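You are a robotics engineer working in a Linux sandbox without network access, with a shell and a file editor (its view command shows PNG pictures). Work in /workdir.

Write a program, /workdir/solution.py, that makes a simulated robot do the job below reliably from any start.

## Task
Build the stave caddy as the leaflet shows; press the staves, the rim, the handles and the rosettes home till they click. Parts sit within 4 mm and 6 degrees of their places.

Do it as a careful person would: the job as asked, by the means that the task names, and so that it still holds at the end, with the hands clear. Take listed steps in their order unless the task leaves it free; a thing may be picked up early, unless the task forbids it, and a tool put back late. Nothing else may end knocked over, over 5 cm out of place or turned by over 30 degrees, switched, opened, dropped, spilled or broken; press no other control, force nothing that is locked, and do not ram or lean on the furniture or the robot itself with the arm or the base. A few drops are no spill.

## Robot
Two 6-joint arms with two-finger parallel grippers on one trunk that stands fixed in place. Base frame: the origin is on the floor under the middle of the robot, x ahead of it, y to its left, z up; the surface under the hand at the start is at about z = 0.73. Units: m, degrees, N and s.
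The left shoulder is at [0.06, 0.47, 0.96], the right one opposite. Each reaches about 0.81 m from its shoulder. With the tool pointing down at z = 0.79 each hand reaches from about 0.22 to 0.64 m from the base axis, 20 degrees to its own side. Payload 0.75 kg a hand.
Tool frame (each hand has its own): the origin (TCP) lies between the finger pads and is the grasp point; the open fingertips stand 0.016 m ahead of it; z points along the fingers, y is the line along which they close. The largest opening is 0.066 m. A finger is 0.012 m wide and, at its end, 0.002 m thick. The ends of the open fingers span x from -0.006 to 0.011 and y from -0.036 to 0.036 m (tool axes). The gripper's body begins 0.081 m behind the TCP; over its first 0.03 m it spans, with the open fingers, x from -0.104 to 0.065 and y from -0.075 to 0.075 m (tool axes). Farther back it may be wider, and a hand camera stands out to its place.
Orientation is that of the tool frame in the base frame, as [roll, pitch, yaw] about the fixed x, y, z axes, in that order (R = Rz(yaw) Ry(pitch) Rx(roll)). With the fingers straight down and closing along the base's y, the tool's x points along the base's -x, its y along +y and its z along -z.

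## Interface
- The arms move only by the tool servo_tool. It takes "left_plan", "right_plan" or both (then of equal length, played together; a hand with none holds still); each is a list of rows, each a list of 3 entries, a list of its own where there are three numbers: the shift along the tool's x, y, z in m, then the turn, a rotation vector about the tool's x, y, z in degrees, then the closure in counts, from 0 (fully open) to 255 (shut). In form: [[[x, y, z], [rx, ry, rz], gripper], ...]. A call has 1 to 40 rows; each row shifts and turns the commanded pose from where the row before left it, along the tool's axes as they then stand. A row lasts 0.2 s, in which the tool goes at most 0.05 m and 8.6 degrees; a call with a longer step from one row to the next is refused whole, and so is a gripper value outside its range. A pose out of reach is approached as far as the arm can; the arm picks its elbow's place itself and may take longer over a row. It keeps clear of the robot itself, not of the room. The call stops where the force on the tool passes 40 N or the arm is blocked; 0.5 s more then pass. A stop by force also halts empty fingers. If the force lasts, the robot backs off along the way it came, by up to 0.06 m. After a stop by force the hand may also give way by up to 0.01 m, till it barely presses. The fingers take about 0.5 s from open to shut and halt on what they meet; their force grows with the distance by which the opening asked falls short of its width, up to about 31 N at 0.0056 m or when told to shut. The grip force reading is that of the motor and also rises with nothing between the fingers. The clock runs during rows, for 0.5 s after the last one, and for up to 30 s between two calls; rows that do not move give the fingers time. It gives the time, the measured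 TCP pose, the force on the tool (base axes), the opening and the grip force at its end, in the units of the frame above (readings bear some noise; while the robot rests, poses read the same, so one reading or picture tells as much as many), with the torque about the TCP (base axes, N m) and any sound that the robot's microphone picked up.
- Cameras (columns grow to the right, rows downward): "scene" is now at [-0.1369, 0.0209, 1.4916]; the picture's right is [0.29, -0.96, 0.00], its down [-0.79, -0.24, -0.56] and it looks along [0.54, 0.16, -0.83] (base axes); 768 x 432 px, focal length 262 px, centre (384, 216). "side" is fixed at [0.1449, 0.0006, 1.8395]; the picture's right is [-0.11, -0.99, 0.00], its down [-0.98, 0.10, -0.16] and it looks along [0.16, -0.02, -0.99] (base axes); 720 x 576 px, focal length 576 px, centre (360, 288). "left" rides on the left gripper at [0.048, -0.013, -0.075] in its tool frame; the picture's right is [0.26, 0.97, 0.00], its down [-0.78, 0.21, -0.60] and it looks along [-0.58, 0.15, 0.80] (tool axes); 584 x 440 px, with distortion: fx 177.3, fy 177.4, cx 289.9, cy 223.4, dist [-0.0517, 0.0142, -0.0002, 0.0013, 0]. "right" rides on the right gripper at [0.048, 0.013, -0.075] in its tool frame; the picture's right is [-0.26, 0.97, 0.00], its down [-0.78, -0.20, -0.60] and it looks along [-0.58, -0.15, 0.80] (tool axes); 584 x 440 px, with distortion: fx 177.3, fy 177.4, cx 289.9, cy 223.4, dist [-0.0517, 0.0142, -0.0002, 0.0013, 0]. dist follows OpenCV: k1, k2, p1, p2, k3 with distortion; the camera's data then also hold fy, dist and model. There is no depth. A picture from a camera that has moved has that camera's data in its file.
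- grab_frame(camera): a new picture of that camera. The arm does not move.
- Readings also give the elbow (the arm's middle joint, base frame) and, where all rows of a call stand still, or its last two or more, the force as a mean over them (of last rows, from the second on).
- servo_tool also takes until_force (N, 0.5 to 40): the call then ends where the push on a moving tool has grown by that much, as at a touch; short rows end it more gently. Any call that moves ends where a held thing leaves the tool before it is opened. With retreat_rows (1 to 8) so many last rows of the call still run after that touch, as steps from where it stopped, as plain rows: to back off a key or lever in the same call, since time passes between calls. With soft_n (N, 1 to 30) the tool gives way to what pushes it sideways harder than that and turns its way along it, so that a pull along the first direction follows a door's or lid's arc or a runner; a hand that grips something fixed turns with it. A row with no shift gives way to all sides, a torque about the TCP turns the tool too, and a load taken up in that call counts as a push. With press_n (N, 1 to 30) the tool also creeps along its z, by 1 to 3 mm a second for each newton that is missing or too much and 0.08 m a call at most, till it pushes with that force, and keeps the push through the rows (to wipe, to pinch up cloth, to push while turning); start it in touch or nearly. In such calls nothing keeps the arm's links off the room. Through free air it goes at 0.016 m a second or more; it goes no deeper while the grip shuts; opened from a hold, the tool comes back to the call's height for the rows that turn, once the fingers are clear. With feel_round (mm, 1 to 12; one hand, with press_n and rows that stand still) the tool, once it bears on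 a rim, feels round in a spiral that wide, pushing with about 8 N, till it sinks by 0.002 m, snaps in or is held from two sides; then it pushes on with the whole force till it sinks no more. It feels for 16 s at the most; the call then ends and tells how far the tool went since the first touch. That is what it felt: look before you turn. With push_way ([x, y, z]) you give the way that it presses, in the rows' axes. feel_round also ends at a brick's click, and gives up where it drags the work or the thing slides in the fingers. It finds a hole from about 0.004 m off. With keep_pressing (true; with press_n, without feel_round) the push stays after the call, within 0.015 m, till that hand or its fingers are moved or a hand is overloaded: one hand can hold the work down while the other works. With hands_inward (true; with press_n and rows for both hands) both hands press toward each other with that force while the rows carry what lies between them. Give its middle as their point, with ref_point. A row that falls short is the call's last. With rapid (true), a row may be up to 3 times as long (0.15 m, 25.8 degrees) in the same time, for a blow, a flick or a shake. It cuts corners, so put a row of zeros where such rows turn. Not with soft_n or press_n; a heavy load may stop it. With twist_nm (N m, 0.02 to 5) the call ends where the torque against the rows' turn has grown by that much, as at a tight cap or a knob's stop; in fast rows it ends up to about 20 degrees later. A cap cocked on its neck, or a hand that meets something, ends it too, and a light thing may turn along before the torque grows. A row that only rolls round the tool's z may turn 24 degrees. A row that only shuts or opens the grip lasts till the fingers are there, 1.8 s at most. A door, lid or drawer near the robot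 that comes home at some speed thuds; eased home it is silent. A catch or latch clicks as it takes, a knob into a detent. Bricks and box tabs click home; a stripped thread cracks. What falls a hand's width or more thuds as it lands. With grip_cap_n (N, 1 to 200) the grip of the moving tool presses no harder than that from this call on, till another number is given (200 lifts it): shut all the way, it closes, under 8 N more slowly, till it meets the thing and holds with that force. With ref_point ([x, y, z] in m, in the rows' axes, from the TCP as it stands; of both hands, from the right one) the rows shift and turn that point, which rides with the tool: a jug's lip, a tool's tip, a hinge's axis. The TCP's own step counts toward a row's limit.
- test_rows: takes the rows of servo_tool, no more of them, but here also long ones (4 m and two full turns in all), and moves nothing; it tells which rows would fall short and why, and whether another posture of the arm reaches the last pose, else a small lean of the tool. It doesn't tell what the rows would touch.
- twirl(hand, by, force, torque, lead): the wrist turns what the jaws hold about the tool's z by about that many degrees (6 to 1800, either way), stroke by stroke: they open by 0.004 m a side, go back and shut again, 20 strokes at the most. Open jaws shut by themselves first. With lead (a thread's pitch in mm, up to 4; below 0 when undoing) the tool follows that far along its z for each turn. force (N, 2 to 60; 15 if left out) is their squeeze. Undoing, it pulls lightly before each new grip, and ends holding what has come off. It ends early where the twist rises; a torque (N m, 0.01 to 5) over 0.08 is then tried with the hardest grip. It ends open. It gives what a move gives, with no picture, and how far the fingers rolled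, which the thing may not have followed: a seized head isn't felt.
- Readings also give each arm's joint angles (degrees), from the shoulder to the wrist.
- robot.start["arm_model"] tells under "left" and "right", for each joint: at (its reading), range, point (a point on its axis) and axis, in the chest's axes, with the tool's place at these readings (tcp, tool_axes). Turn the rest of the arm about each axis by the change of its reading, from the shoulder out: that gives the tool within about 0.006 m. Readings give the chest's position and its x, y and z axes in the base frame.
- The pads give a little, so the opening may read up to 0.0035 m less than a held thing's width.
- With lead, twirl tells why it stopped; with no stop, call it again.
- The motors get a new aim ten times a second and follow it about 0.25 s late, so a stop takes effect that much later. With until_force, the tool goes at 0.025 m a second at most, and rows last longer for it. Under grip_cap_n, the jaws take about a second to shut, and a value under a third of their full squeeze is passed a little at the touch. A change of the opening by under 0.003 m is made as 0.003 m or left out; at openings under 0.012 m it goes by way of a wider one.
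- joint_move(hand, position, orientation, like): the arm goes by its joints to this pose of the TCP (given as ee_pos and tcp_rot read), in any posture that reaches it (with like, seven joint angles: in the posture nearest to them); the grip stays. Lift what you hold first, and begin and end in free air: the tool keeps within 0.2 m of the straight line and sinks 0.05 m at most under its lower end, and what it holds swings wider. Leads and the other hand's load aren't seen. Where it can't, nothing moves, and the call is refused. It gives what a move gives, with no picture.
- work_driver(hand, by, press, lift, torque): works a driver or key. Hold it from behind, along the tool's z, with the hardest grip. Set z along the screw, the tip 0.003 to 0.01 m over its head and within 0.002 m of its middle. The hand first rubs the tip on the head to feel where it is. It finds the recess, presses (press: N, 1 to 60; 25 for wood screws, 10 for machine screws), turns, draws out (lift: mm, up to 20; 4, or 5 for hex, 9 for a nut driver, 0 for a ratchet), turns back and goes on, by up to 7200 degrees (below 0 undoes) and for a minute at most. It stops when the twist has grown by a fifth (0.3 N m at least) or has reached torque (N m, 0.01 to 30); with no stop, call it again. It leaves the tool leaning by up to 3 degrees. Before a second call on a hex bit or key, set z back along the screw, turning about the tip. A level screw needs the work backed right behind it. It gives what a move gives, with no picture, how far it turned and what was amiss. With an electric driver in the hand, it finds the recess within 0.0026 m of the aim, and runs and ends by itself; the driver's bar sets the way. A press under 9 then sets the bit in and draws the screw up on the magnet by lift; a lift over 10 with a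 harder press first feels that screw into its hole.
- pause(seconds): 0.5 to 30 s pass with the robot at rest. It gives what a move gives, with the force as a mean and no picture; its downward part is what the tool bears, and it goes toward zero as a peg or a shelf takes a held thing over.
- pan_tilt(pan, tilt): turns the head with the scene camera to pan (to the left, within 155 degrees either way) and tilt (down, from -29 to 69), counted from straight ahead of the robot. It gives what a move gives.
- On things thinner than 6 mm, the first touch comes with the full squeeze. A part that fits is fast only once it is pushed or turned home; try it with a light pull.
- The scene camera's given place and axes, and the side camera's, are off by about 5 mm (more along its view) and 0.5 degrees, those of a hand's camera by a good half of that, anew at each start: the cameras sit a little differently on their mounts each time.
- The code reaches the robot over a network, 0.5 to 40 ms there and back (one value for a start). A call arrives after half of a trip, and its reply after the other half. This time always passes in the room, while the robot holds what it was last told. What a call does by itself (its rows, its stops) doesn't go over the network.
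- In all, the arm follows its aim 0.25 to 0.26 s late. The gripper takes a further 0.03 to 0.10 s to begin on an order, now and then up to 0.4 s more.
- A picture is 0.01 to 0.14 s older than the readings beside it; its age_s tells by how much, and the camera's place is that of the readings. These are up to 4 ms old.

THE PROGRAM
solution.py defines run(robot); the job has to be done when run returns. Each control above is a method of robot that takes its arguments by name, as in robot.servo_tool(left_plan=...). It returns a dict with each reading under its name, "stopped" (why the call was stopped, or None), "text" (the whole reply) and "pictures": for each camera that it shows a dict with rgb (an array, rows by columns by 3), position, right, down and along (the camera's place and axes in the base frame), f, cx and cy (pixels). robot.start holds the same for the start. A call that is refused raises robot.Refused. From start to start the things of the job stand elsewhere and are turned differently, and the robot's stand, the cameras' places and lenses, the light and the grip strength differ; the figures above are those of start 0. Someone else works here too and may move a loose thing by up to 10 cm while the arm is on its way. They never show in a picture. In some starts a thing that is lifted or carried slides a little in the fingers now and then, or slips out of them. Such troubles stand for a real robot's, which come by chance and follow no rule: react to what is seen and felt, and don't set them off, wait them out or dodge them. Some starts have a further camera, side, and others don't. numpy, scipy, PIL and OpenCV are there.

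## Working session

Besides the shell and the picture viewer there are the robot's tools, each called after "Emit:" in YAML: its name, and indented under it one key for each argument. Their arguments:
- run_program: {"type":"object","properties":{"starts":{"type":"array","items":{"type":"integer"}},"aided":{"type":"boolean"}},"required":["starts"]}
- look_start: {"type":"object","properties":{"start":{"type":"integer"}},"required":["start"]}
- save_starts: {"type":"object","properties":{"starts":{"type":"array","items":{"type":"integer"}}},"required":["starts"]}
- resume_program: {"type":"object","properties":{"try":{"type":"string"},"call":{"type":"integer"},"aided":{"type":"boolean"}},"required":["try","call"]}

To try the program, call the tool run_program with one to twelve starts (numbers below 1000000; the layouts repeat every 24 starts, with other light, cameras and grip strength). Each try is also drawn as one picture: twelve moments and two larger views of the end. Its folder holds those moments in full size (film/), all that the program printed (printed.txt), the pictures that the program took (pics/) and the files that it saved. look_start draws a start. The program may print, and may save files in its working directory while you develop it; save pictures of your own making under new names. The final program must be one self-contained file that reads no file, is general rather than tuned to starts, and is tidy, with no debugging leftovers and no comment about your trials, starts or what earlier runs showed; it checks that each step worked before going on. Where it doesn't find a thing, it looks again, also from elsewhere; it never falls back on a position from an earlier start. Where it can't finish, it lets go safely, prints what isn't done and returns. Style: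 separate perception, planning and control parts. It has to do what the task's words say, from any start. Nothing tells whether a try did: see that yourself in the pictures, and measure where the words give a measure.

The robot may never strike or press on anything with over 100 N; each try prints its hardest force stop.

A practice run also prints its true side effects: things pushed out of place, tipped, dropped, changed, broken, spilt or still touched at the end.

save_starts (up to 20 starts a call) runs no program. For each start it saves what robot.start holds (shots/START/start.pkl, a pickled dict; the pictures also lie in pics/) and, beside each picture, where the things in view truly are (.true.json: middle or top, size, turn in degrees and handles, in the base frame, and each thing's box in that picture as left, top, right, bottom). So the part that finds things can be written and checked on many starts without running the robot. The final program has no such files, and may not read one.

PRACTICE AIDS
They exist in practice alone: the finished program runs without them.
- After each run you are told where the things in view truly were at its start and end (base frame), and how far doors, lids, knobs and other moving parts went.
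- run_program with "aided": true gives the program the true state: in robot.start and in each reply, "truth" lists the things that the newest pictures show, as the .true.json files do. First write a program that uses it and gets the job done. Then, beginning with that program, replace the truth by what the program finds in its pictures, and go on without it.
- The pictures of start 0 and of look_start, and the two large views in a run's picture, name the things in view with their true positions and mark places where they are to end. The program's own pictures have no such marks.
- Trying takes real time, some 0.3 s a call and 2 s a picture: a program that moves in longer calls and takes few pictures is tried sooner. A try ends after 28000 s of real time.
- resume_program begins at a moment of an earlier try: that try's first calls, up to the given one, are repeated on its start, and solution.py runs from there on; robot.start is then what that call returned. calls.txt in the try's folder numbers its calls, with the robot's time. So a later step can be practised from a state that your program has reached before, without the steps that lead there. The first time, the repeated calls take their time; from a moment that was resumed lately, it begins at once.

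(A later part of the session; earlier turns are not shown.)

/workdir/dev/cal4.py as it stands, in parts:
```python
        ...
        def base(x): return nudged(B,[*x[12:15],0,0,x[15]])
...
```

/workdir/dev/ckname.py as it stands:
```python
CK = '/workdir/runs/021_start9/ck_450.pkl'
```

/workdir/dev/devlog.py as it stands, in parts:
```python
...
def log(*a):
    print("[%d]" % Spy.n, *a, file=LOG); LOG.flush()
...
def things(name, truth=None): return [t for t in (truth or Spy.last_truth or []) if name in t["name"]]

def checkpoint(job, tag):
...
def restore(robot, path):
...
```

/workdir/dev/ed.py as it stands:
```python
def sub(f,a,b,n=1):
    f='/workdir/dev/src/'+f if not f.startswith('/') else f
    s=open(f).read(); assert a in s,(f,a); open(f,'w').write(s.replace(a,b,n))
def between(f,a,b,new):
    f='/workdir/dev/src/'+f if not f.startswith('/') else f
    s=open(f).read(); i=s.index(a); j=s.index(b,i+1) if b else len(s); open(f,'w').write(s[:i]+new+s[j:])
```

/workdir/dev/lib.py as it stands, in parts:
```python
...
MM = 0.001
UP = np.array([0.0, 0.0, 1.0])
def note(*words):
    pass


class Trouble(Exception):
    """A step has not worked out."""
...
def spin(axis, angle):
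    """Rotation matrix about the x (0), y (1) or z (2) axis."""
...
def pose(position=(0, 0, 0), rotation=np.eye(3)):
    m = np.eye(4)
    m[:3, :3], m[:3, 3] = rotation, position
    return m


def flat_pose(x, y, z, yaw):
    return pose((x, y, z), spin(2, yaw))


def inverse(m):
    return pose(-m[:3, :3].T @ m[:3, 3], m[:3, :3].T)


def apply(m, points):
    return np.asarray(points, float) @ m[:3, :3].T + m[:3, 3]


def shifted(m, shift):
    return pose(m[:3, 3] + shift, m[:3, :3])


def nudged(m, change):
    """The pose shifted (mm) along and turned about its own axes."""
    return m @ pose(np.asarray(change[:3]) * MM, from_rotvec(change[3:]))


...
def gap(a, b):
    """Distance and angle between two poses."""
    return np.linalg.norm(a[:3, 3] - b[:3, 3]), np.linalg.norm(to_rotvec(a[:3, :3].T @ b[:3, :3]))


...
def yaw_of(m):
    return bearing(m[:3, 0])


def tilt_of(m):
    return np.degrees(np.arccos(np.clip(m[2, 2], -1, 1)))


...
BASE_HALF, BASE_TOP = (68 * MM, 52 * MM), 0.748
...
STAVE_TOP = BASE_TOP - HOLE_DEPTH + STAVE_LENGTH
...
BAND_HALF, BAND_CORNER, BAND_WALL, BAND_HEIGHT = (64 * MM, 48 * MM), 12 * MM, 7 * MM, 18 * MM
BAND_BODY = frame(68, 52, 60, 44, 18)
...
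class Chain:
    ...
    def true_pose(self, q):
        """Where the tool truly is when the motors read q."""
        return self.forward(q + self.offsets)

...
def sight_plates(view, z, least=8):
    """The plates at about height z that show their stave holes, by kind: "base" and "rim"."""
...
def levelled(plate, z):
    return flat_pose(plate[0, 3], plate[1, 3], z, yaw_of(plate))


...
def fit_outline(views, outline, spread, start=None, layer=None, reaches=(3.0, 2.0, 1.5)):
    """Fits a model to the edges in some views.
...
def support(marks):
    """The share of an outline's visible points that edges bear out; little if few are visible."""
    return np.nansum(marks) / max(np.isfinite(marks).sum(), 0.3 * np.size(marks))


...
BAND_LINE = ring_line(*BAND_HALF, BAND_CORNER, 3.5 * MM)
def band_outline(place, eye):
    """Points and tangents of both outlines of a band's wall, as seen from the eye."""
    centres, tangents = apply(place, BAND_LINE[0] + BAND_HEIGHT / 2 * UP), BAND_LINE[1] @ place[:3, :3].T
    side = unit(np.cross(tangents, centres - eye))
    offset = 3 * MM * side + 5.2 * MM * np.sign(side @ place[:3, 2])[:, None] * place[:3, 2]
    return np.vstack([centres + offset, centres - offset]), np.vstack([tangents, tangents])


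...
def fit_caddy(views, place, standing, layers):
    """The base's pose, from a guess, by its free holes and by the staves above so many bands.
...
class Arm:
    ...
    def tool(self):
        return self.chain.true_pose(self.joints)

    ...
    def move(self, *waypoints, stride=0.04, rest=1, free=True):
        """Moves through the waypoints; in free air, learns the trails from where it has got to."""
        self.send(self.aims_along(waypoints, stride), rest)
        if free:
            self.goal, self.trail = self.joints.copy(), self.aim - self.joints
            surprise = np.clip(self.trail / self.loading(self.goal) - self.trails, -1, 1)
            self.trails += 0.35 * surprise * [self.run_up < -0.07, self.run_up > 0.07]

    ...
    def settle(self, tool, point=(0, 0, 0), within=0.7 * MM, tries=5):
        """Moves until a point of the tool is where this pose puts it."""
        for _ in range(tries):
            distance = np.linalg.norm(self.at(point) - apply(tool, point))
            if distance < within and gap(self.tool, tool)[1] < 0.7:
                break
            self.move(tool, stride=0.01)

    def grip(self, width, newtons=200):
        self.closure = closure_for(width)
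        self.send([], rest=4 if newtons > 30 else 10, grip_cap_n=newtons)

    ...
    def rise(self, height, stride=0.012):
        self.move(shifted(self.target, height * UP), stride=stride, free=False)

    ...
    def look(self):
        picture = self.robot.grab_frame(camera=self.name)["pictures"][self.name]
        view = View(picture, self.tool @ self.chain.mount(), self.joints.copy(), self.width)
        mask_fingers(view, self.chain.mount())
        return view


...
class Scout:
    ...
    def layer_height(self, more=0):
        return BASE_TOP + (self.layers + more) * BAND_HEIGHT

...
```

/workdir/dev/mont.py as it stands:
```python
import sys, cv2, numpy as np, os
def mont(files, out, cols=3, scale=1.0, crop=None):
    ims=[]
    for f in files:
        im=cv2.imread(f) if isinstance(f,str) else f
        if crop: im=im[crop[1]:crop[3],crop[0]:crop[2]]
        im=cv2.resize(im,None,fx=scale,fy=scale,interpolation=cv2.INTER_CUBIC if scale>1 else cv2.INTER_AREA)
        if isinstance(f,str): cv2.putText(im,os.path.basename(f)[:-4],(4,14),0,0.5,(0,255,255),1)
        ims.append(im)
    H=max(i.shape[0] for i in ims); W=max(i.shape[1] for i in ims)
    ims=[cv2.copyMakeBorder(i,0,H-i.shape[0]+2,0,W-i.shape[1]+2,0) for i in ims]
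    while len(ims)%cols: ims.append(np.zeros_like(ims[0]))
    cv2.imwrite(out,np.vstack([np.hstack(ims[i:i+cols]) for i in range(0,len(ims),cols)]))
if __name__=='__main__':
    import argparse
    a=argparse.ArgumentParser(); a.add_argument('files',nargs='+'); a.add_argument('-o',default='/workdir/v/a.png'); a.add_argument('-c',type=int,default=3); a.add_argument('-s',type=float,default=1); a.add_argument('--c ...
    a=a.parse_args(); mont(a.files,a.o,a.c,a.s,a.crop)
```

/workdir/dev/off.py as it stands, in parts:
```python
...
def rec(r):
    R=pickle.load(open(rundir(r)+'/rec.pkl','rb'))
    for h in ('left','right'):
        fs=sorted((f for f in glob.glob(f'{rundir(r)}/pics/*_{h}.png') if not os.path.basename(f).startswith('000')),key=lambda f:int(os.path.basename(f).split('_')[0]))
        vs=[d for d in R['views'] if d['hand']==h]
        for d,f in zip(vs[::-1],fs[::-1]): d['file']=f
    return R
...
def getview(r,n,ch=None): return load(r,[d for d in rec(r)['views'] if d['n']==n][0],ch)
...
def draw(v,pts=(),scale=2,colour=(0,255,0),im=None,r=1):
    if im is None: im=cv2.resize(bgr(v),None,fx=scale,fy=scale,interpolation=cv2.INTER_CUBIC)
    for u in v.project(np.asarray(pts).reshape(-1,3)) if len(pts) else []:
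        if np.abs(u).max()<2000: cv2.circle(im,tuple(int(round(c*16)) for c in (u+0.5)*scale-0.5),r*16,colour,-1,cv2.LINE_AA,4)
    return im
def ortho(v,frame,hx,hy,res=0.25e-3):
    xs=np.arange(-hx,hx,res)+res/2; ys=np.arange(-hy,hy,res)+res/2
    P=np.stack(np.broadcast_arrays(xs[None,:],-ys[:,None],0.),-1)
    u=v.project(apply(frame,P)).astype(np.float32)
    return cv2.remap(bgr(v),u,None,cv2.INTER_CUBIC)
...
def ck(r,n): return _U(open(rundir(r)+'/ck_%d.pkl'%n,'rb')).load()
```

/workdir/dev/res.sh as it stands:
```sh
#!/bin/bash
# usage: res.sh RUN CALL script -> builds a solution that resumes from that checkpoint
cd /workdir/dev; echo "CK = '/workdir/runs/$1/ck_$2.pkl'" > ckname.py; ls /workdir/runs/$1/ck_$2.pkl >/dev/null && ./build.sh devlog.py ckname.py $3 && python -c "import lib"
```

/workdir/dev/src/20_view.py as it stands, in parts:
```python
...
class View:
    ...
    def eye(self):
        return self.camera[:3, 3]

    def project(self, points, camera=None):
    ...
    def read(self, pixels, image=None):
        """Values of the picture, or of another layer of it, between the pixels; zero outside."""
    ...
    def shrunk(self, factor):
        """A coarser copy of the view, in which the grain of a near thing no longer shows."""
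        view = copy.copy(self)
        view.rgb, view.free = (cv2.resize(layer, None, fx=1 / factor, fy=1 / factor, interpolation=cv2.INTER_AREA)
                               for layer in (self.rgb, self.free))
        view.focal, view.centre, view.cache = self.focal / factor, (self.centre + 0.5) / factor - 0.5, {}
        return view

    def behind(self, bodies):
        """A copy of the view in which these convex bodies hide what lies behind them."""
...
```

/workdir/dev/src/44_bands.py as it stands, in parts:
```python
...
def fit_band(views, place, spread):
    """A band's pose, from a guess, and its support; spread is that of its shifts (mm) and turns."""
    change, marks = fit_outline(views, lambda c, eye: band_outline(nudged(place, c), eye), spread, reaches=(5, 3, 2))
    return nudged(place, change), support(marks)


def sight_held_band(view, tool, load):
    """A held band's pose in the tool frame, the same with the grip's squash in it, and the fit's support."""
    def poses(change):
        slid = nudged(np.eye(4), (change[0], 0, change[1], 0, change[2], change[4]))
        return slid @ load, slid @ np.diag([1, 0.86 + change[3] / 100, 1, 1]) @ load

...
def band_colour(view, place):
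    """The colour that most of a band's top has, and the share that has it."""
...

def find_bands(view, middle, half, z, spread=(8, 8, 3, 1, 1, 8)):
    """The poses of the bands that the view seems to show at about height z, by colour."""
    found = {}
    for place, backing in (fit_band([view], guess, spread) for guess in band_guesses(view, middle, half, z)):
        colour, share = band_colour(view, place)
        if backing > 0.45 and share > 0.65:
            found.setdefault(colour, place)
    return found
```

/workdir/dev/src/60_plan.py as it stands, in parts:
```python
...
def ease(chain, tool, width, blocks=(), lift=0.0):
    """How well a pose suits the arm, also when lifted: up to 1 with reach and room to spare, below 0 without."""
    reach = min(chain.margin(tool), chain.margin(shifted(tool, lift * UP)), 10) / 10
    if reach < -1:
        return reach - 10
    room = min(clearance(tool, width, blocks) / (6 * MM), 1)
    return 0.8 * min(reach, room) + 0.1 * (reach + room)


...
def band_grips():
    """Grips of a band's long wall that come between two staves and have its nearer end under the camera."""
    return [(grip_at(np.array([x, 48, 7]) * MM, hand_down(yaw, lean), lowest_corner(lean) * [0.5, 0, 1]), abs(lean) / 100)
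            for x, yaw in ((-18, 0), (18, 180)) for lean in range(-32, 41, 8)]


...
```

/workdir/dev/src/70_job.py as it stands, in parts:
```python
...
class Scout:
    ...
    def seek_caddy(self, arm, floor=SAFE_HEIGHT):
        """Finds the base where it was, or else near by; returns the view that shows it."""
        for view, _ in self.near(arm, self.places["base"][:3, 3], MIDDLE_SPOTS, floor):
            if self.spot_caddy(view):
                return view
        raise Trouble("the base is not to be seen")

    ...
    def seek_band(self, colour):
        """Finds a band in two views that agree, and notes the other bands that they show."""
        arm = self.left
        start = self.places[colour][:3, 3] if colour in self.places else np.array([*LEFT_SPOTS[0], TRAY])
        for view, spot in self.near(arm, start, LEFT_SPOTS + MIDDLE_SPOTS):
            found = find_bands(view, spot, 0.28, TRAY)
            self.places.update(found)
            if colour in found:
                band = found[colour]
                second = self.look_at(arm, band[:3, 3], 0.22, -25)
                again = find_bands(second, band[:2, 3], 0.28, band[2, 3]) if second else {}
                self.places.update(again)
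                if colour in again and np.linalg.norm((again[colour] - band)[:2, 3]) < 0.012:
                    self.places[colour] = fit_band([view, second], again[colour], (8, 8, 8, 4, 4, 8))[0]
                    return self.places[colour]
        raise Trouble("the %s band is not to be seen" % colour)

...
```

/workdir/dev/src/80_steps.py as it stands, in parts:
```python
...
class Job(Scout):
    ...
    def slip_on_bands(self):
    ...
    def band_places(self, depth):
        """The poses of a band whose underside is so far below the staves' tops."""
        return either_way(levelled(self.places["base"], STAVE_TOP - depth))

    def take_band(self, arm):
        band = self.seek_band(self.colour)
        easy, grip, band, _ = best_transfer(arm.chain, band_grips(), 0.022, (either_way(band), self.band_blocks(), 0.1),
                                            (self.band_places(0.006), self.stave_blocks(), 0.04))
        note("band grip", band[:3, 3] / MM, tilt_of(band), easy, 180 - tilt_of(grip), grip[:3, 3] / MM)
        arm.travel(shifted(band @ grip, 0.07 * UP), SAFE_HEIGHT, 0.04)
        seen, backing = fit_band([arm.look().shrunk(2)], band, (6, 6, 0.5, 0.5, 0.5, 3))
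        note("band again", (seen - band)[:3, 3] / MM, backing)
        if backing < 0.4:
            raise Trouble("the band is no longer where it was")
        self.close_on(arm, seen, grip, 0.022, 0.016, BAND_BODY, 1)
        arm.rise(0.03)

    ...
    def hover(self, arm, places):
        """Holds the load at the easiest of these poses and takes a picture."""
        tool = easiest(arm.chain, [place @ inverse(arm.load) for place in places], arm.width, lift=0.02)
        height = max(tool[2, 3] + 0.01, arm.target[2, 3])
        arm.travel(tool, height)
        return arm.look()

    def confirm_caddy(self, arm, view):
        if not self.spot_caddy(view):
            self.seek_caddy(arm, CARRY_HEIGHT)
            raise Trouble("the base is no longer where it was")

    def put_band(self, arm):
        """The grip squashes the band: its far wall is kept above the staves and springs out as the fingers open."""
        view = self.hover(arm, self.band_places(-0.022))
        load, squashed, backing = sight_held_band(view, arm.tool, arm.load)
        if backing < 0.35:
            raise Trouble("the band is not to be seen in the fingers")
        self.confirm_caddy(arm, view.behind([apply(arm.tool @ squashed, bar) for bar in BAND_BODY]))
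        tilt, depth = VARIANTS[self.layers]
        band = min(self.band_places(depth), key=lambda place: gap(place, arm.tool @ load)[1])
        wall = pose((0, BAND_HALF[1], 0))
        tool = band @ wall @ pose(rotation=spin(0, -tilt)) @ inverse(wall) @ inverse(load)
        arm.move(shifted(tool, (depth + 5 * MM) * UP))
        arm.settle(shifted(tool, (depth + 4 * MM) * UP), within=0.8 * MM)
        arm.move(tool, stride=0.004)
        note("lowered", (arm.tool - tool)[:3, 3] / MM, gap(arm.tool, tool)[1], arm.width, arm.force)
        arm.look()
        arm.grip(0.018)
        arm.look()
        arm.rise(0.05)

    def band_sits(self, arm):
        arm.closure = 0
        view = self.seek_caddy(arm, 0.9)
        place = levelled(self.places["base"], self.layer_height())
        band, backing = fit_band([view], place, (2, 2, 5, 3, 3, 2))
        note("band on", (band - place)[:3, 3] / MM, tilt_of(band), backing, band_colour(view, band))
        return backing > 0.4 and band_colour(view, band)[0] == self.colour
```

View /workdir/v/a.png

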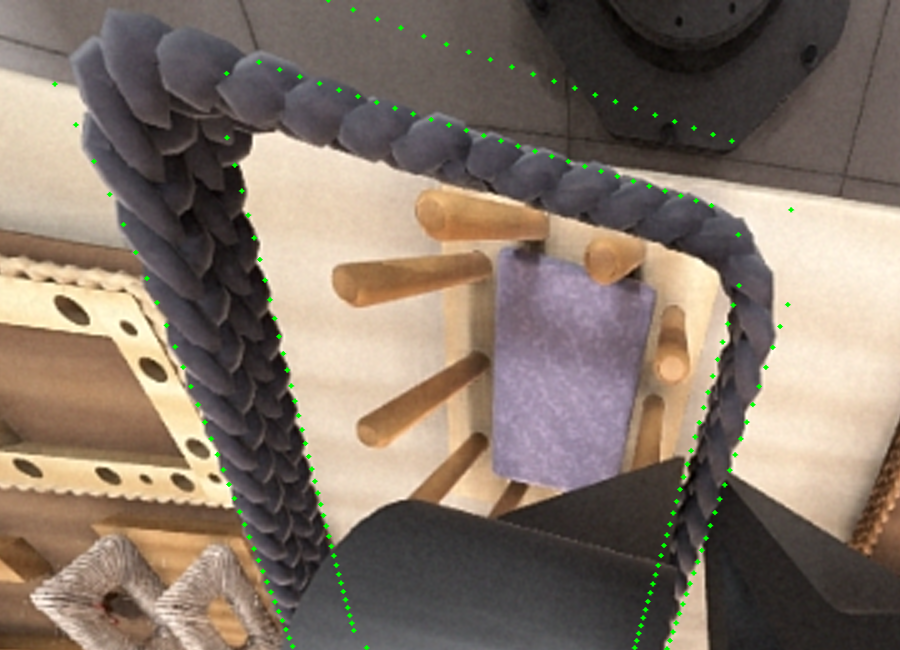

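```bash
cd /workdir/dev; cat > t3.py <<'E'
from off import *
job=ck('021_start9',450); B0=job.places['base']; print(B0[:3,3],yaw_of(B0))
for n in (468,471,476):
    v=getview('029',n); tool=v.chain.true_pose(v.joints)
    B=flat_pose(0.402,-0.020,0.748,172)
    p,b,_=fit_caddy([v],B0,np.ones(10,bool),0); print('caddy',(p-B)[:3,3]*1000,yaw_of(p),b)
v=getview('029',468); tool=v.chain.true_pose(v.joints)
P=flat_pose(0.402-0.004,-0.021,0.858,172); L=inverse(tool)@P; print(L[:3]*[1,1,1,1000])
w=v.shrunk(2)
for dx in (-4,4):
  L=inverse(tool)@shifted(P,[dx*MM+0.004,0,0])
  for name,f,sp in (('sy,x,z',lambda c:pose([c[1]*MM,0,c[2]*MM])@np.diag([1,0.84+c[0]/100,1,1]),(8,5,8)),
   ('sy,x,sz,y',lambda c:pose([c[1]*MM,c[3]*MM,0])@np.diag([1,0.84+c[0]/100,1+c[2]/100,1]),(8,5,20,3))):
    c,m=fit_outline([w],lambda c,e:band_outline(tool@f(c)@L,e),sp,reaches=(5,3,2)); print(L[0,3]*1000,name,c,support(m))
E
python t3.py
```

```text
[ 0.41 -0.02  0.75] 171.93228529844077
caddy [4.15 1.86 0.  ] 172.00748778629256 0.8051794687906901
caddy [3.98 1.26 0.  ] 171.76477508286956 0.6612866013138382
caddy [4.66 0.1  0.  ] 171.93671873756128 0.8114297346635299
[[  1.    -0.    -0.   -10.02]
 [ -0.    -1.    -0.   -49.88]
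 [ -0.     0.    -1.    17.7 ]]
-10.017970329815496 sy,x,z [-4.46 -1.48 -4.21] 0.5160782691275719
-10.017970329815496 sy,x,sz,y [ 2.81 -1.12  4.4   2.74] 0.5605860816107856
-17.939997156866006 sy,x,z [-2.07 -0.17 -2.75] 0.7838202990018405
-17.939997156866006 sy,x,sz,y [ 2.36 -0.05  2.19  1.66] 0.8544096770109953
```

```bash
cd /workdir/dev; python - <<'E'
from ed import *
sub('44_bands.py','''        slid = nudged(np.eye(4), (change[0], 0, change[1], 0, change[2], change[4]))
        return slid @ load, slid @ np.diag([1, 0.86 + change[3] / 100, 1, 1]) @ load''','''        slid = nudged(np.eye(4), (change[0], 0, 0, 0, change[2], change[4]))
        return slid @ load, slid @ pose((0, change[1] * MM, 0)) @ np.diag([1, 0.86 + change[3] / 100, 1, 1]) @ load''')
sub('60_plan.py','np.array([x, 48, 7]) * MM','np.array([x, 48, 4]) * MM')
between('80_steps.py','        tilt, depth = VARIANTS','    def band_sits','''        tilt, width = VARIANTS[self.layers]
        band = min(self.band_places(0), key=lambda place: gap(place, arm.tool @ load)[1])

        def tool(out, up):
            return band @ pose((0, out, up), spin(0, -tilt)) @ pose((0, -BAND_HALF[1], 0)) @ inverse(load)

        arm.move(tool(0.039, 0.005))
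        arm.settle(tool(0.039, 0.004), within=0.8 * MM)
        arm.move(tool(0.039, 0), stride=0.004, free=False)
        show(arm, "set")
        arm.grip(width)
        show(arm, "loose")
        arm.move(tool(0.048, 0), stride=0.003, free=False)
        show(arm, "out")
        arm.move(tool(0.048, -0.02), stride=0.004, free=False)
        show(arm, "down")
        arm.grip(0.016)
        arm.rise(0.05)

''')
E
cat > e9.py <<'E'
VARIANTS = [(8, 0.0095), (8, 0.009), (8, 0.0105), (8, 0.008)]
def show(arm, tag):
    arm.look(); base = things("base")[0]; B = flat_pose(*base["centre"][:2], STAVE_TOP, base["yaw"])
    t = max(things("band"), key=lambda t: t["centre"][2])
    log(tag, arm.width, arm.reply["left_finger_force"], "band", apply(inverse(B), t["centre"]) * 1000, t["yaw"], t["tilt"], "base", base["centre"], "err", (arm.tool - arm.target)[:3, 3] * 1000)
_sits = Job.band_sits
def band_sits(self, arm):
    r = _sits(self, arm)
    log("TRUTH", [(t["centre"], t["yaw"], t["tilt"]) for t in things("band") + things("base") if np.linalg.norm(t["centre"][:2] - self.places["base"][:2, 3]) < 0.05])
    return max(t["centre"][2] for t in things("band")) < self.layer_height() + 0.012
Job.band_sits = band_sits
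TRIES = 1
@guarded
def run(robot):
    job = restore(robot, CK)
    job.slip_on_bands(); checkpoint(job, "bands")
E
./res.sh 021_start9 450 e9.py
```

```text
(no output)
```

Emit:
resume_program:
  try: "021_start9"
  call: 450
  aided: true

```text
start 9: the program ran to its end; ended at 960 s after 128 calls; force stops 0; side effects: none; picture: runs/030_start9/film.png
truly, at the start (base frame, m): drilled caddy base middle [0.533, -0.029, 0.739], turned 114.0 degrees; lining pad middle [0.444, -0.457, 0.745], turned -168.0 degrees; plaited band middle [0.595, 0.216, 0.747], turned -89.0 degrees; plaited band middle [0.46, 0.34, 0.747], turned 3.0 degrees; plaited band middle [0.613, 0.394, 0.747], turned -177.0 degrees; plaited band middle [0.451, 0.201, 0.747], turned 87.0 degrees; wooden stave middle [0.625, -0.225, 0.786], turned -90.0 degrees; wooden stave middle [0.625, -0.275, 0.786], turned -90.0 degrees; wooden stave middle [0.625, -0.325, 0.786], turned -90.0 degrees; wooden stave middle [0.625, -0.375, 0.786], turned -90.0 degrees; wooden stave middle [0.625, -0.425, 0.786], turned -90.0 degrees; wooden stave middle [0.67, -0.225, 0.786], turned -90.0 degrees; wooden stave middle [0.67, -0.275, 0.786], turned -90.0 degrees; wooden stave middle [0.67, -0.325, 0.786], turned -90.0 degrees; wooden stave middle [0.67, -0.375, 0.786], turned -90.0 degrees; wooden stave middle [0.67, -0.425, 0.786], turned -90.0 degrees
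truly, at the end (base frame, m): drilled caddy base middle [0.402, -0.021, 0.739], turned 171.0 degrees; lining pad middle [0.402, -0.02, 0.755], turned 171.0 degrees; plaited band middle [0.4, -0.022, 0.757], turned 171.0 degrees; plaited band middle [0.4, -0.022, 0.775], turned -9.0 degrees; plaited band middle [0.402, -0.022, 0.793], turned 171.0 degrees; plaited band middle [0.453, 0.202, 0.747], turned 86.0 degrees; wooden stave middle [0.443, 0.011, 0.784], turned -56.0 degrees; wooden stave middle [0.458, -0.011, 0.784], turned -32.0 degrees; wooden stave middle [0.408, 0.016, 0.784], turned -55.0 degrees; wooden stave middle [0.372, 0.022, 0.784], turned -49.0 degrees; wooden stave middle [0.452, -0.047, 0.784], turned -52.0 degrees; wooden stave middle [0.351, 0.005, 0.784], turned -53.0 degrees; wooden stave middle [0.432, -0.064, 0.784], turned -62.0 degrees; wooden stave middle [0.396, -0.059, 0.784], turned -54.0 degrees; wooden stave middle [0.346, -0.031, 0.784], turned -40.0 degrees; wooden stave middle [0.36, -0.053, 0.784], turned -2.0 degrees
```

```bash
cd /workdir/runs/030_start9; cut -c1-200 log.txt | grep -v "^ "
```

```text
[458] band grip [601.06 216.36 733.95] 2.353 0.938 0.0 [-18.   48.   20.6]
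[460] band again [-3.72  0.66  2.61] 0.825
[463] closed 0.006 [ 0.25 -1.55 -1.07]
[466] held band [ 0.77  1.42 -2.46  2.39  0.08] [0.8  0.65]
[466] caddy [-0.51  1.75] -0.091 [0.76] [0.83 0.45 0.   0.84 0.84 0.   0.   0.55 0.6  1.  ]
[474] set 0.0062 3.2 band [ 0.29  5.09 16.  ] 171.0 8 base [0.402, -0.02, 0.739] err [-0.76  1.03 -0.17]
[476] loose 0.0088 1.1 band [0.88 7.23 7.  ] 171.0 3 base [0.402, -0.02, 0.739] err [ 0.24 -0.47 -0.45]
[478] out 0.009 0.9 band [ 1.14 -0.83  9.  ] 171.0 2 base [0.402, -0.02, 0.739] err [ 0.31 -1.03  0.9 ]
[480] down 0.0086 0.1 band [  1.82   1.3  -75.  ] 171.0 0 base [0.402, -0.02, 0.739] err [ 0.74 -0.97  0.31]
[484] caddy [ 0.42 -1.16] -0.541 [0.82] [0.77 0.79 0.91 0.64 0.87 0.87 0.86 0.91 0.86 0.7 ]
[484] band on [-1.51 -1.39  0.07] 2.466 0.735 ('black', np.float64(0.7846153846153846))
[484] TRUTH [([0.4, -0.021, 0.757], 171.0, 0), ([0.402, -0.02, 0.739], 171.0, 0)]
[484] checkpoint band
[488] band grip [464.48 340.93 737.09] 1.134 0.977 0.0 [-18.   48.   20.6]
[490] band again [-0.36  0.43  0.1 ] 0.969
[494] closed 0.006 [-0.42  0.54 -0.01]
[497] held band [-0.03  1.25 -1.1   1.88  0.24] [0.65 0.64]
[497] caddy [-0.65  2.03] 0.103 [0.78] [0.84 0.15 0.   0.73 0.69 0.   0.   0.84 0.75 0.76]
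[502] set 0.0064 2.5 band [ 1.35  4.26 15.  ] -9.0 7 base [0.402, -0.02, 0.739] err [-1.33  1.57 -1.67]
[504] loose 0.0092 1.6 band [2.34 4.42 2.  ] -8.0 8 base [0.402, -0.02, 0.739] err [-2.43  1.36 -4.4 ]
[506] out 0.0096 2.9 band [ 1.14 -0.83  7.  ] -9.0 7 base [0.402, -0.02, 0.739] err [-1.54 -1.88 -0.29]
[507]    >> stopped in row 5 (left hand): the held thing left the tool; the commanded pose is now the measured one
[507] TROUBLE the left arm was stopped: stopped in row 5 (left hand): the held thing left the tool; the commanded pose is now the measured one
[512] caddy [ 0.46 -2.38] -0.067 [0.56 0.86] [0.95 0.95 0.91 0.59 0.86 0.82 0.9  0.86 0.93 0.81]
[512] band on [-1.76 -0.65 -0.84] 1.817 0.672 ('cream', np.float64(0.8153846153846154))
[512] TRUTH [([0.4, -0.021, 0.757], 172.0, 0), ([0.4, -0.02, 0.775], -9.0, 0), ([0.402, -0.02, 0.739], 171.0, 0)]
[512] checkpoint band
[530] band grip [620.21 393.27 734.42] 10.521 0.709 8.0 [-17.34  48.    20.86]
[532] band again [-0.29  0.36  2.39] 0.616
[538] closed 0.006 [-0.43 -2.51 -1.22]
[541] held band [5.53 0.34 9.68 4.75 0.03] [0.64 0.68]
[541] caddy [-0.17  2.53] -0.013 [0.52 0.8 ] [0.9  0.55 0.   0.71 0.91 0.   0.   0.88 0.8  0.45]
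[549] set 0.0064 3.2 band [ 0.36  4.11 25.  ] 172.0 16 base [0.402, -0.02, 0.739] err [1.35 0.06 1.41]
[551] loose 0.0104 0.1 band [ -0.16   0.99 -39.  ] 171.0 0 base [0.402, -0.021, 0.739] err [3.05 0.75 1.12]
[553] out 0.0104 0.1 band [ -0.16   0.99 -39.  ] 171.0 0 base [0.402, -0.021, 0.739] err [ 0.5  -1.02  3.63]
[555] down 0.0104 0.0 band [ -0.16   0.99 -39.  ] 171.0 0 base [0.402, -0.021, 0.739] err [ 1.27 -0.44  1.3 ]
[559] caddy [ 0.32 -3.92] -0.092 [0.29 0.87] [0.78 0.9  0.91 0.91 0.9  0.78 0.91 0.95 0.79 0.77]
[559] band on [-0.5  -1.04 -1.62] 0.155 0.609 ('pink', np.float64(0.7559055118110236))
[559] TRUTH [([0.4, -0.022, 0.757], 171.0, 0), ([0.4, -0.022, 0.775], -9.0, 0), ([0.402, -0.022, 0.793], 171.0, 0), ([0.402, -0.021, 0.739], 171.0, 0)]
[559] checkpoint band
[563] band grip [456.16 201.33 736.2 ] 1.781 0.966 0.0 [-18.   48.   20.6]
[565] band again [ 1.66 -0.77 -1.35] 0.663
[571] closed 0.008 [ 0.42 -0.55  0.51]
[572]    >> stopped in row 4 (left hand): the held thing left the tool; the commanded pose is now the measured one
[572] TROUBLE the left arm was stopped: stopped in row 4 (left hand): the held thing left the tool; the commanded pose is now the measured one
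[577] caddy [-0.24  1.46] -0.098 [0.85] [0.9  0.9  0.76 0.82 0.91 0.79 0.8  0.82 0.96 0.85]
[577] band on [ 0.93 -1.77 -1.31] 5.353 0.423 ('cream', np.float64(0.4830508474576271))
[577] TRUTH [([0.4, -0.022, 0.757], 171.0, 0), ([0.4, -0.022, 0.775], -9.0, 0), ([0.402, -0.022, 0.793], 171.0, 0), ([0.402, -0.021, 0.739], 171.0, 0)]
[577] checkpoint band
[578] checkpoint bands
```

```bash
cd /workdir/dev; python - <<'E'
from ed import *
sub('60_plan.py','np.array([x, 48, 4]) * MM','np.array([x, 48, 4.5]) * MM')
sub('70_job.py','(8, 8, 8, 4, 4, 8))[0]','(8, 8, 8, 0.1, 0.1, 8))[0]')
sub('44_bands.py','spread=(8, 8, 3, 1, 1, 8)','spread=(8, 8, 3, 0.1, 0.1, 8)')
sub('80_steps.py','(6, 6, 0.5, 0.5, 0.5, 3)','(6, 6, 2, 0.3, 0.3, 3)')
sub('80_steps.py','BAND_BODY, 1)','BAND_BODY, 4)')
between('80_steps.py','    def put_band',None,'''    def put_band(self, arm):
        """A grip squashes a band. So its gripped wall is set on the staves and the fingers are only loosened:
        the band springs back, tips level in them, and can be drawn over the staves."""
        view = self.hover(arm, self.band_places(-0.022))
        load, squashed, backing = sight_held_band(view, arm.tool, arm.load)
        if backing < 0.35:
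            raise Trouble("the band is not to be seen in the fingers")
        self.confirm_caddy(arm, view.behind([apply(arm.tool @ squashed, bar) for bar in BAND_BODY]))
        band = min(self.band_places(0), key=lambda place: gap(place, arm.tool @ load)[1])

        def wall_at(out, up):
            return band @ pose((0, out, up), spin(0, -12)) @ pose((0, -BAND_HALF[1], 0)) @ inverse(load)

        arm.move(wall_at(0.039, 0.005))
        arm.settle(wall_at(0.039, 0.004), within=0.8 * MM)
        arm.move(wall_at(0.039, 0), stride=0.004, free=False)
        show(arm, "set")
        arm.grip(arm.width + 3.2 * MM)
        show(arm, "loose")
        arm.move(wall_at(0.0475, 0), wall_at(0.0475, -0.004), stride=0.003, free=False)
        show(arm, "out")
        arm.grip(0.015)
        arm.rise(0.05)

    def band_sits(self, arm):
        arm.closure = 0
        view = self.seek_caddy(arm, 0.9)
        place = levelled(self.places["base"], self.layer_height())
        band, backing = fit_band([view], place, (2, 2, 5, 3, 3, 2))
        colour, share = band_colour(view, band)
        note("band on", (band - place)[:3, 3] / MM, tilt_of(band), backing, colour, share)
        return backing > 0.45 and colour == self.colour and share > 0.55 and gap(band, place)[0] < 6 * MM and tilt_of(band) < 5
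''')
s=open('e9.py').read().replace("    return max(t[\"centre\"][2] for t in things(\"band\")) < self.layer_height() + 0.012","    return r").replace("TRIES = 1","TRIES = 2"); open('e9.py','w').write(s)
E
./res.sh 021_start23 531 e9.py
```

```text
(no output)
```

Emit:
resume_program:
  try: "021_start23"
  call: 531
  aided: true

```text
start 23: the program ran to its end; ended at 1110 s after 141 calls; force stops 0; side effects: none; picture: runs/031_start23/film.png
truly, at the start (base frame, m): drilled caddy base middle [0.563, -0.001, 0.739], turned 15.0 degrees; lining pad middle [0.449, -0.475, 0.745], turned 132.0 degrees; plaited band middle [0.594, 0.187, 0.747], turned -3.0 degrees; plaited band middle [0.41, 0.345, 0.747], turned -90.0 degrees; plaited band middle [0.641, 0.336, 0.747], turned -2.0 degrees; plaited band middle [0.41, 0.185, 0.747], turned -90.0 degrees; wooden stave middle [0.555, -0.234, 0.786], turned -82.0 degrees; wooden stave middle [0.562, -0.284, 0.786], turned -82.0 degrees; wooden stave middle [0.569, -0.333, 0.786], turned -82.0 degrees; wooden stave middle [0.575, -0.383, 0.786], turned -82.0 degrees; wooden stave middle [0.582, -0.433, 0.786], turned -82.0 degrees; wooden stave middle [0.6, -0.228, 0.786], turned -82.0 degrees; wooden stave middle [0.606, -0.278, 0.786], turned -82.0 degrees; wooden stave middle [0.613, -0.327, 0.786], turned -82.0 degrees; wooden stave middle [0.62, -0.377, 0.786], turned -82.0 degrees; wooden stave middle [0.626, -0.427, 0.786], turned -82.0 degrees
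truly, at the end (base frame, m): drilled caddy base middle [0.352, -0.047, 0.739], turned -2.0 degrees; lining pad middle [0.352, -0.046, 0.755], turned 178.0 degrees; plaited band middle [0.353, -0.047, 0.757], turned -2.0 degrees; plaited band middle [0.352, -0.048, 0.775], turned 178.0 degrees; plaited band middle [0.353, -0.046, 0.793], turned -2.0 degrees; plaited band middle [0.352, -0.049, 0.811], turned -2.0 degrees; wooden stave middle [0.39, -0.011, 0.784], turned -52.0 degrees; wooden stave middle [0.407, -0.032, 0.784], turned -21.0 degrees; wooden stave middle [0.354, -0.01, 0.784], turned -27.0 degrees; wooden stave middle [0.406, -0.068, 0.784], turned -79.0 degrees; wooden stave middle [0.318, -0.008, 0.784], turned -22.0 degrees; wooden stave middle [0.387, -0.087, 0.784], turned -55.0 degrees; wooden stave middle [0.299, -0.027, 0.784], turned -41.0 degrees; wooden stave middle [0.351, -0.085, 0.784], turned -54.0 degrees; wooden stave middle [0.298, -0.063, 0.784], turned -26.0 degrees; wooden stave middle [0.315, -0.084, 0.784], turned 6.0 degrees
```

```bash
cd /workdir/runs/031_start23; cut -c1-170 log.txt | grep -v "^ " | grep -v caddy
```

```text
[537] band grip [594.67 184.71 736.33] 0.434 0.817 0.0 [-18.   48.   21.1]
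[539] band again [-0.46 -0.03  0.28] 0.871
[544] closed 0.006 [ 0.92 -0.31  0.1 ]
[547] held band [ 0.53  0.31  1.32  2.1  -0.  ] [0.87 0.87]
[555] set 0.0061 4.8 band [-0.86 -4.03 20.  ] -1.0 12 base [0.353, -0.048, 0.739] err [-0.96  1.03 -1.89]
[557] loose 0.0095 0.9 band [ 0.21 -6.    8.  ] -1.0 1 base [0.353, -0.048, 0.739] err [ 0.2   1.12 -2.4 ]
[559] out 0.0095 0.6 band [-0.03  1.    8.  ] -2.0 0 base [0.353, -0.048, 0.739] err [ 0.08 -0.17  0.11]
[563] band on [-0.04 -0.58 -0.91] 0.282 0.736 black 0.692
[563] TRUTH [([0.353, -0.048, 0.757], -2.0, 0), ([0.353, -0.048, 0.739], -2.0, 0)]
[563] checkpoint band
[567] band grip [411.86 346.58 740.22] 3.22 0.94 0.0 [-18.   48.   21.1]
[569] band again [-0.62 -1.67 -0.95] 0.99
[573] closed 0.006 [ 0.22 -0.59 -0.62]
[576] held band [ 0.61  0.13 -1.07 -0.63 -0.43] [0.8  0.79]
[581] set 0.0063 4.7 band [ 0.24 -7.   19.  ] 178.0 11 base [0.353, -0.048, 0.739] err [ 1.13 -0.6   2.15]
[583] loose 0.0099 4.0 band [-0.82 -5.03  2.  ] 178.0 8 base [0.353, -0.048, 0.739] err [-0.33  0.74 -1.47]
[584]    >> stopped in row 6 (left hand): the held thing left the tool; the commanded pose is now the measured one
[584] TROUBLE the left arm was stopped: stopped in row 6 (left hand): the held thing left the tool; the commanded pose is now the measured one
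[589] band on [-1.49 -1.32 -2.1 ] 2.228 0.62 cream 0.792
[589] TRUTH [([0.353, -0.048, 0.757], -2.0, 0), ([0.352, -0.049, 0.775], 178.0, 0), ([0.352, -0.048, 0.739], -2.0, 0)]
[589] checkpoint band
[601] band grip [642.8  333.57 737.28] 0.662 0.702 8.0 [-17.34  48.    21.36]
[603] band again [-0.46  0.48  0.13] 0.813
[609] closed 0.006 [ 0.52 -0.72 -0.49]
[612] held band [ 0.74 -0.84  4.34 -3.65 -0.27] [0.72 0.64]
[620] set 0.0061 4.7 band [ 1.28 -7.96 20.  ] -2.0 12 base [0.352, -0.048, 0.739] err [ 0.3  -2.21  3.14]
[622] loose 0.0095 0.8 band [ 2.28 -7.93  2.  ] -2.0 9 base [0.352, -0.047, 0.739] err [ 1.03 -0.99  2.81]
[624] out 0.0095 1.3 band [0.96 1.03 1.  ] -2.0 3 base [0.352, -0.047, 0.739] err [ 0.27 -0.14  2.3 ]
[628] band on [ 0.18 -0.78 -3.36] 4.859 0.558 pink 0.569
[628] TRUTH [([0.353, -0.047, 0.757], -2.0, 0), ([0.352, -0.048, 0.775], 178.0, 0), ([0.353, -0.047, 0.793], -2.0, 0), ([0.352, -0.047, 0.739], -2.0, 0)]
[628] checkpoint band
[634] band grip [410.58 184.47 738.  ] 0.331 0.968 0.0 [-18.   48.   21.1]
[636] band again [ 4.94 -0.43 -3.88] 0.147
[636] TROUBLE the band is no longer where it was
[641] band on [ 0.47  0.15 -2.98] 1.813 0.378 pink 0.469
[641] TRUTH [([0.353, -0.047, 0.757], -2.0, 0), ([0.352, -0.048, 0.775], 178.0, 0), ([0.353, -0.047, 0.793], -2.0, 0), ([0.352, -0.047, 0.739], -2.0, 0)]
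[645] band grip [482.14 240.28 735.56] 0.717 0.961 0.0 [-18.   48.   21.1]
[648] band again [ 0.04 -0.27  0.78] 0.8
[652] closed 0.006 [-0.5   1.31 -0.25]
[655] held band [-1.21  0.62  2.48  1.34  0.39] [0.77 0.61]
[663] set 0.0061 5.5 band [ 0.21 -6.   24.  ] -2.0 12 base [0.352, -0.047, 0.739] err [ 0.29 -0.23  0.64]
[665] loose 0.0093 1.1 band [ 0.21 -6.    9.  ] -1.0 1 base [0.352, -0.047, 0.739] err [ 0.45  0.98 -1.36]
[667] out 0.0093 0.6 band [-0.07  2.    8.  ] -1.0 2 base [0.352, -0.047, 0.739] err [0.02 0.62 1.3 ]
[671] band on [-0.48 -1.2  -0.77] 1.035 0.663 brown 1.0
[671] TRUTH [([0.353, -0.047, 0.757], -2.0, 0), ([0.352, -0.048, 0.775], 178.0, 0), ([0.353, -0.046, 0.793], -2.0, 0), ([0.352, -0.049, 0.811], -2.0, 0), ([0.352, -0.047,
[671] checkpoint band
[672] checkpoint bands
```

```bash
cd /workdir/dev; cat > t3.py <<'E'
from off import *
ims=[]
B=ck('031',672).places['base']
for n,k in ((563,0),(589,1),(628,2),(641,2),(671,3)):
    v=getview('031',n); B=fit_caddy([v],B,np.ones(10,bool),k+1)[0]
    P=levelled(B,BASE_TOP+k*BAND_HEIGHT)
    im=draw(v,apply(P,BAND_LINE[0]+0.016*UP),3,r=1)
    u=(v.project(P[:3,3])*3).astype(int); u=np.clip(u,[250,250],[1500,1000])
    ims.append(im[u[1]-250:u[1]+250,u[0]-250:u[0]+250]); print(n,band_colour(v,P),v.eye-B[:3,3])
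mont(ims,'/workdir/v/a.png',3)
E
python t3.py
```

```text
563 ('black', np.float64(0.7)) [-0.04  0.04  0.24]
589 ('cream', np.float64(0.7923076923076923)) [-0.03  0.05  0.25]
628 ('pink', np.float64(0.6538461538461539)) [-0.03  0.05  0.24]
641 ('pink', np.float64(0.8)) [-0.03  0.05  0.24]
671 ('brown', np.float64(1.0)) [-0.02  0.06  0.24]
```

View /workdir/v/a.png

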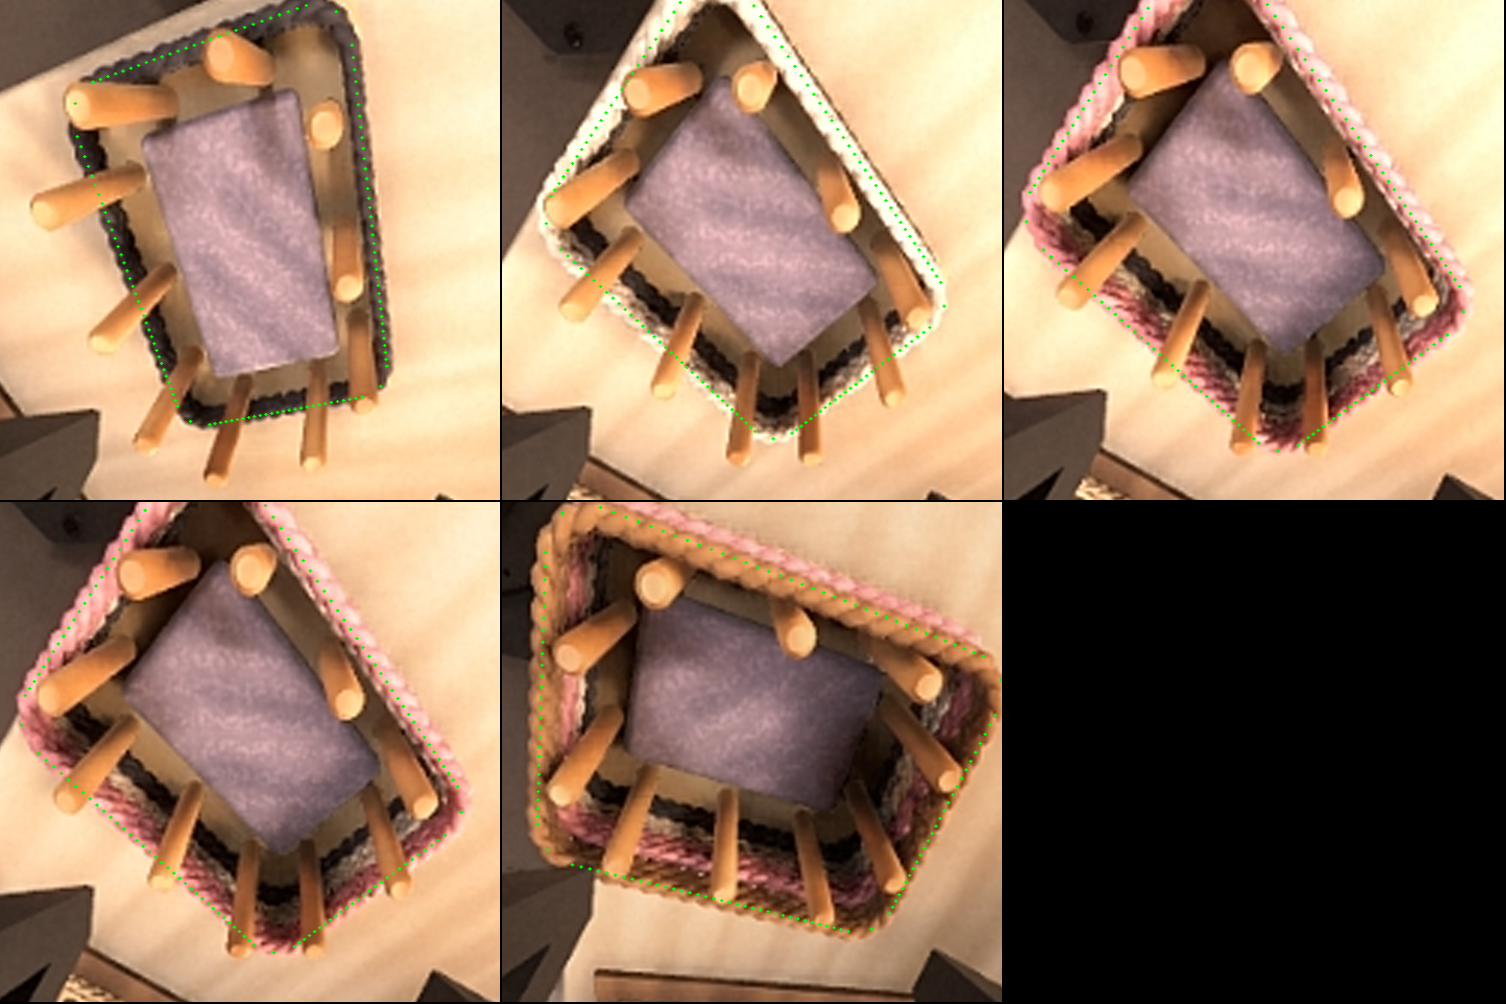

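```bash
cd /workdir/dev; cat > t3.py <<'E'
from off import *
ims=[]
for r in ('008_start9','008_start23'):
  for d in rec(r)['views']:
    if d['hand']!='right': continue
    v=load(r,d); s=sight_plates(v,0.75).get('rim')
    if s and np.linalg.norm(v.eye-s.plate[:3,3])<0.225:
        ims.append(ortho(v,s.plate,0.08,0.062,0.25e-3)); break
mont(ims,'/workdir/v/a.png',2)
E
python t3.py
```

```text
(no output)
```

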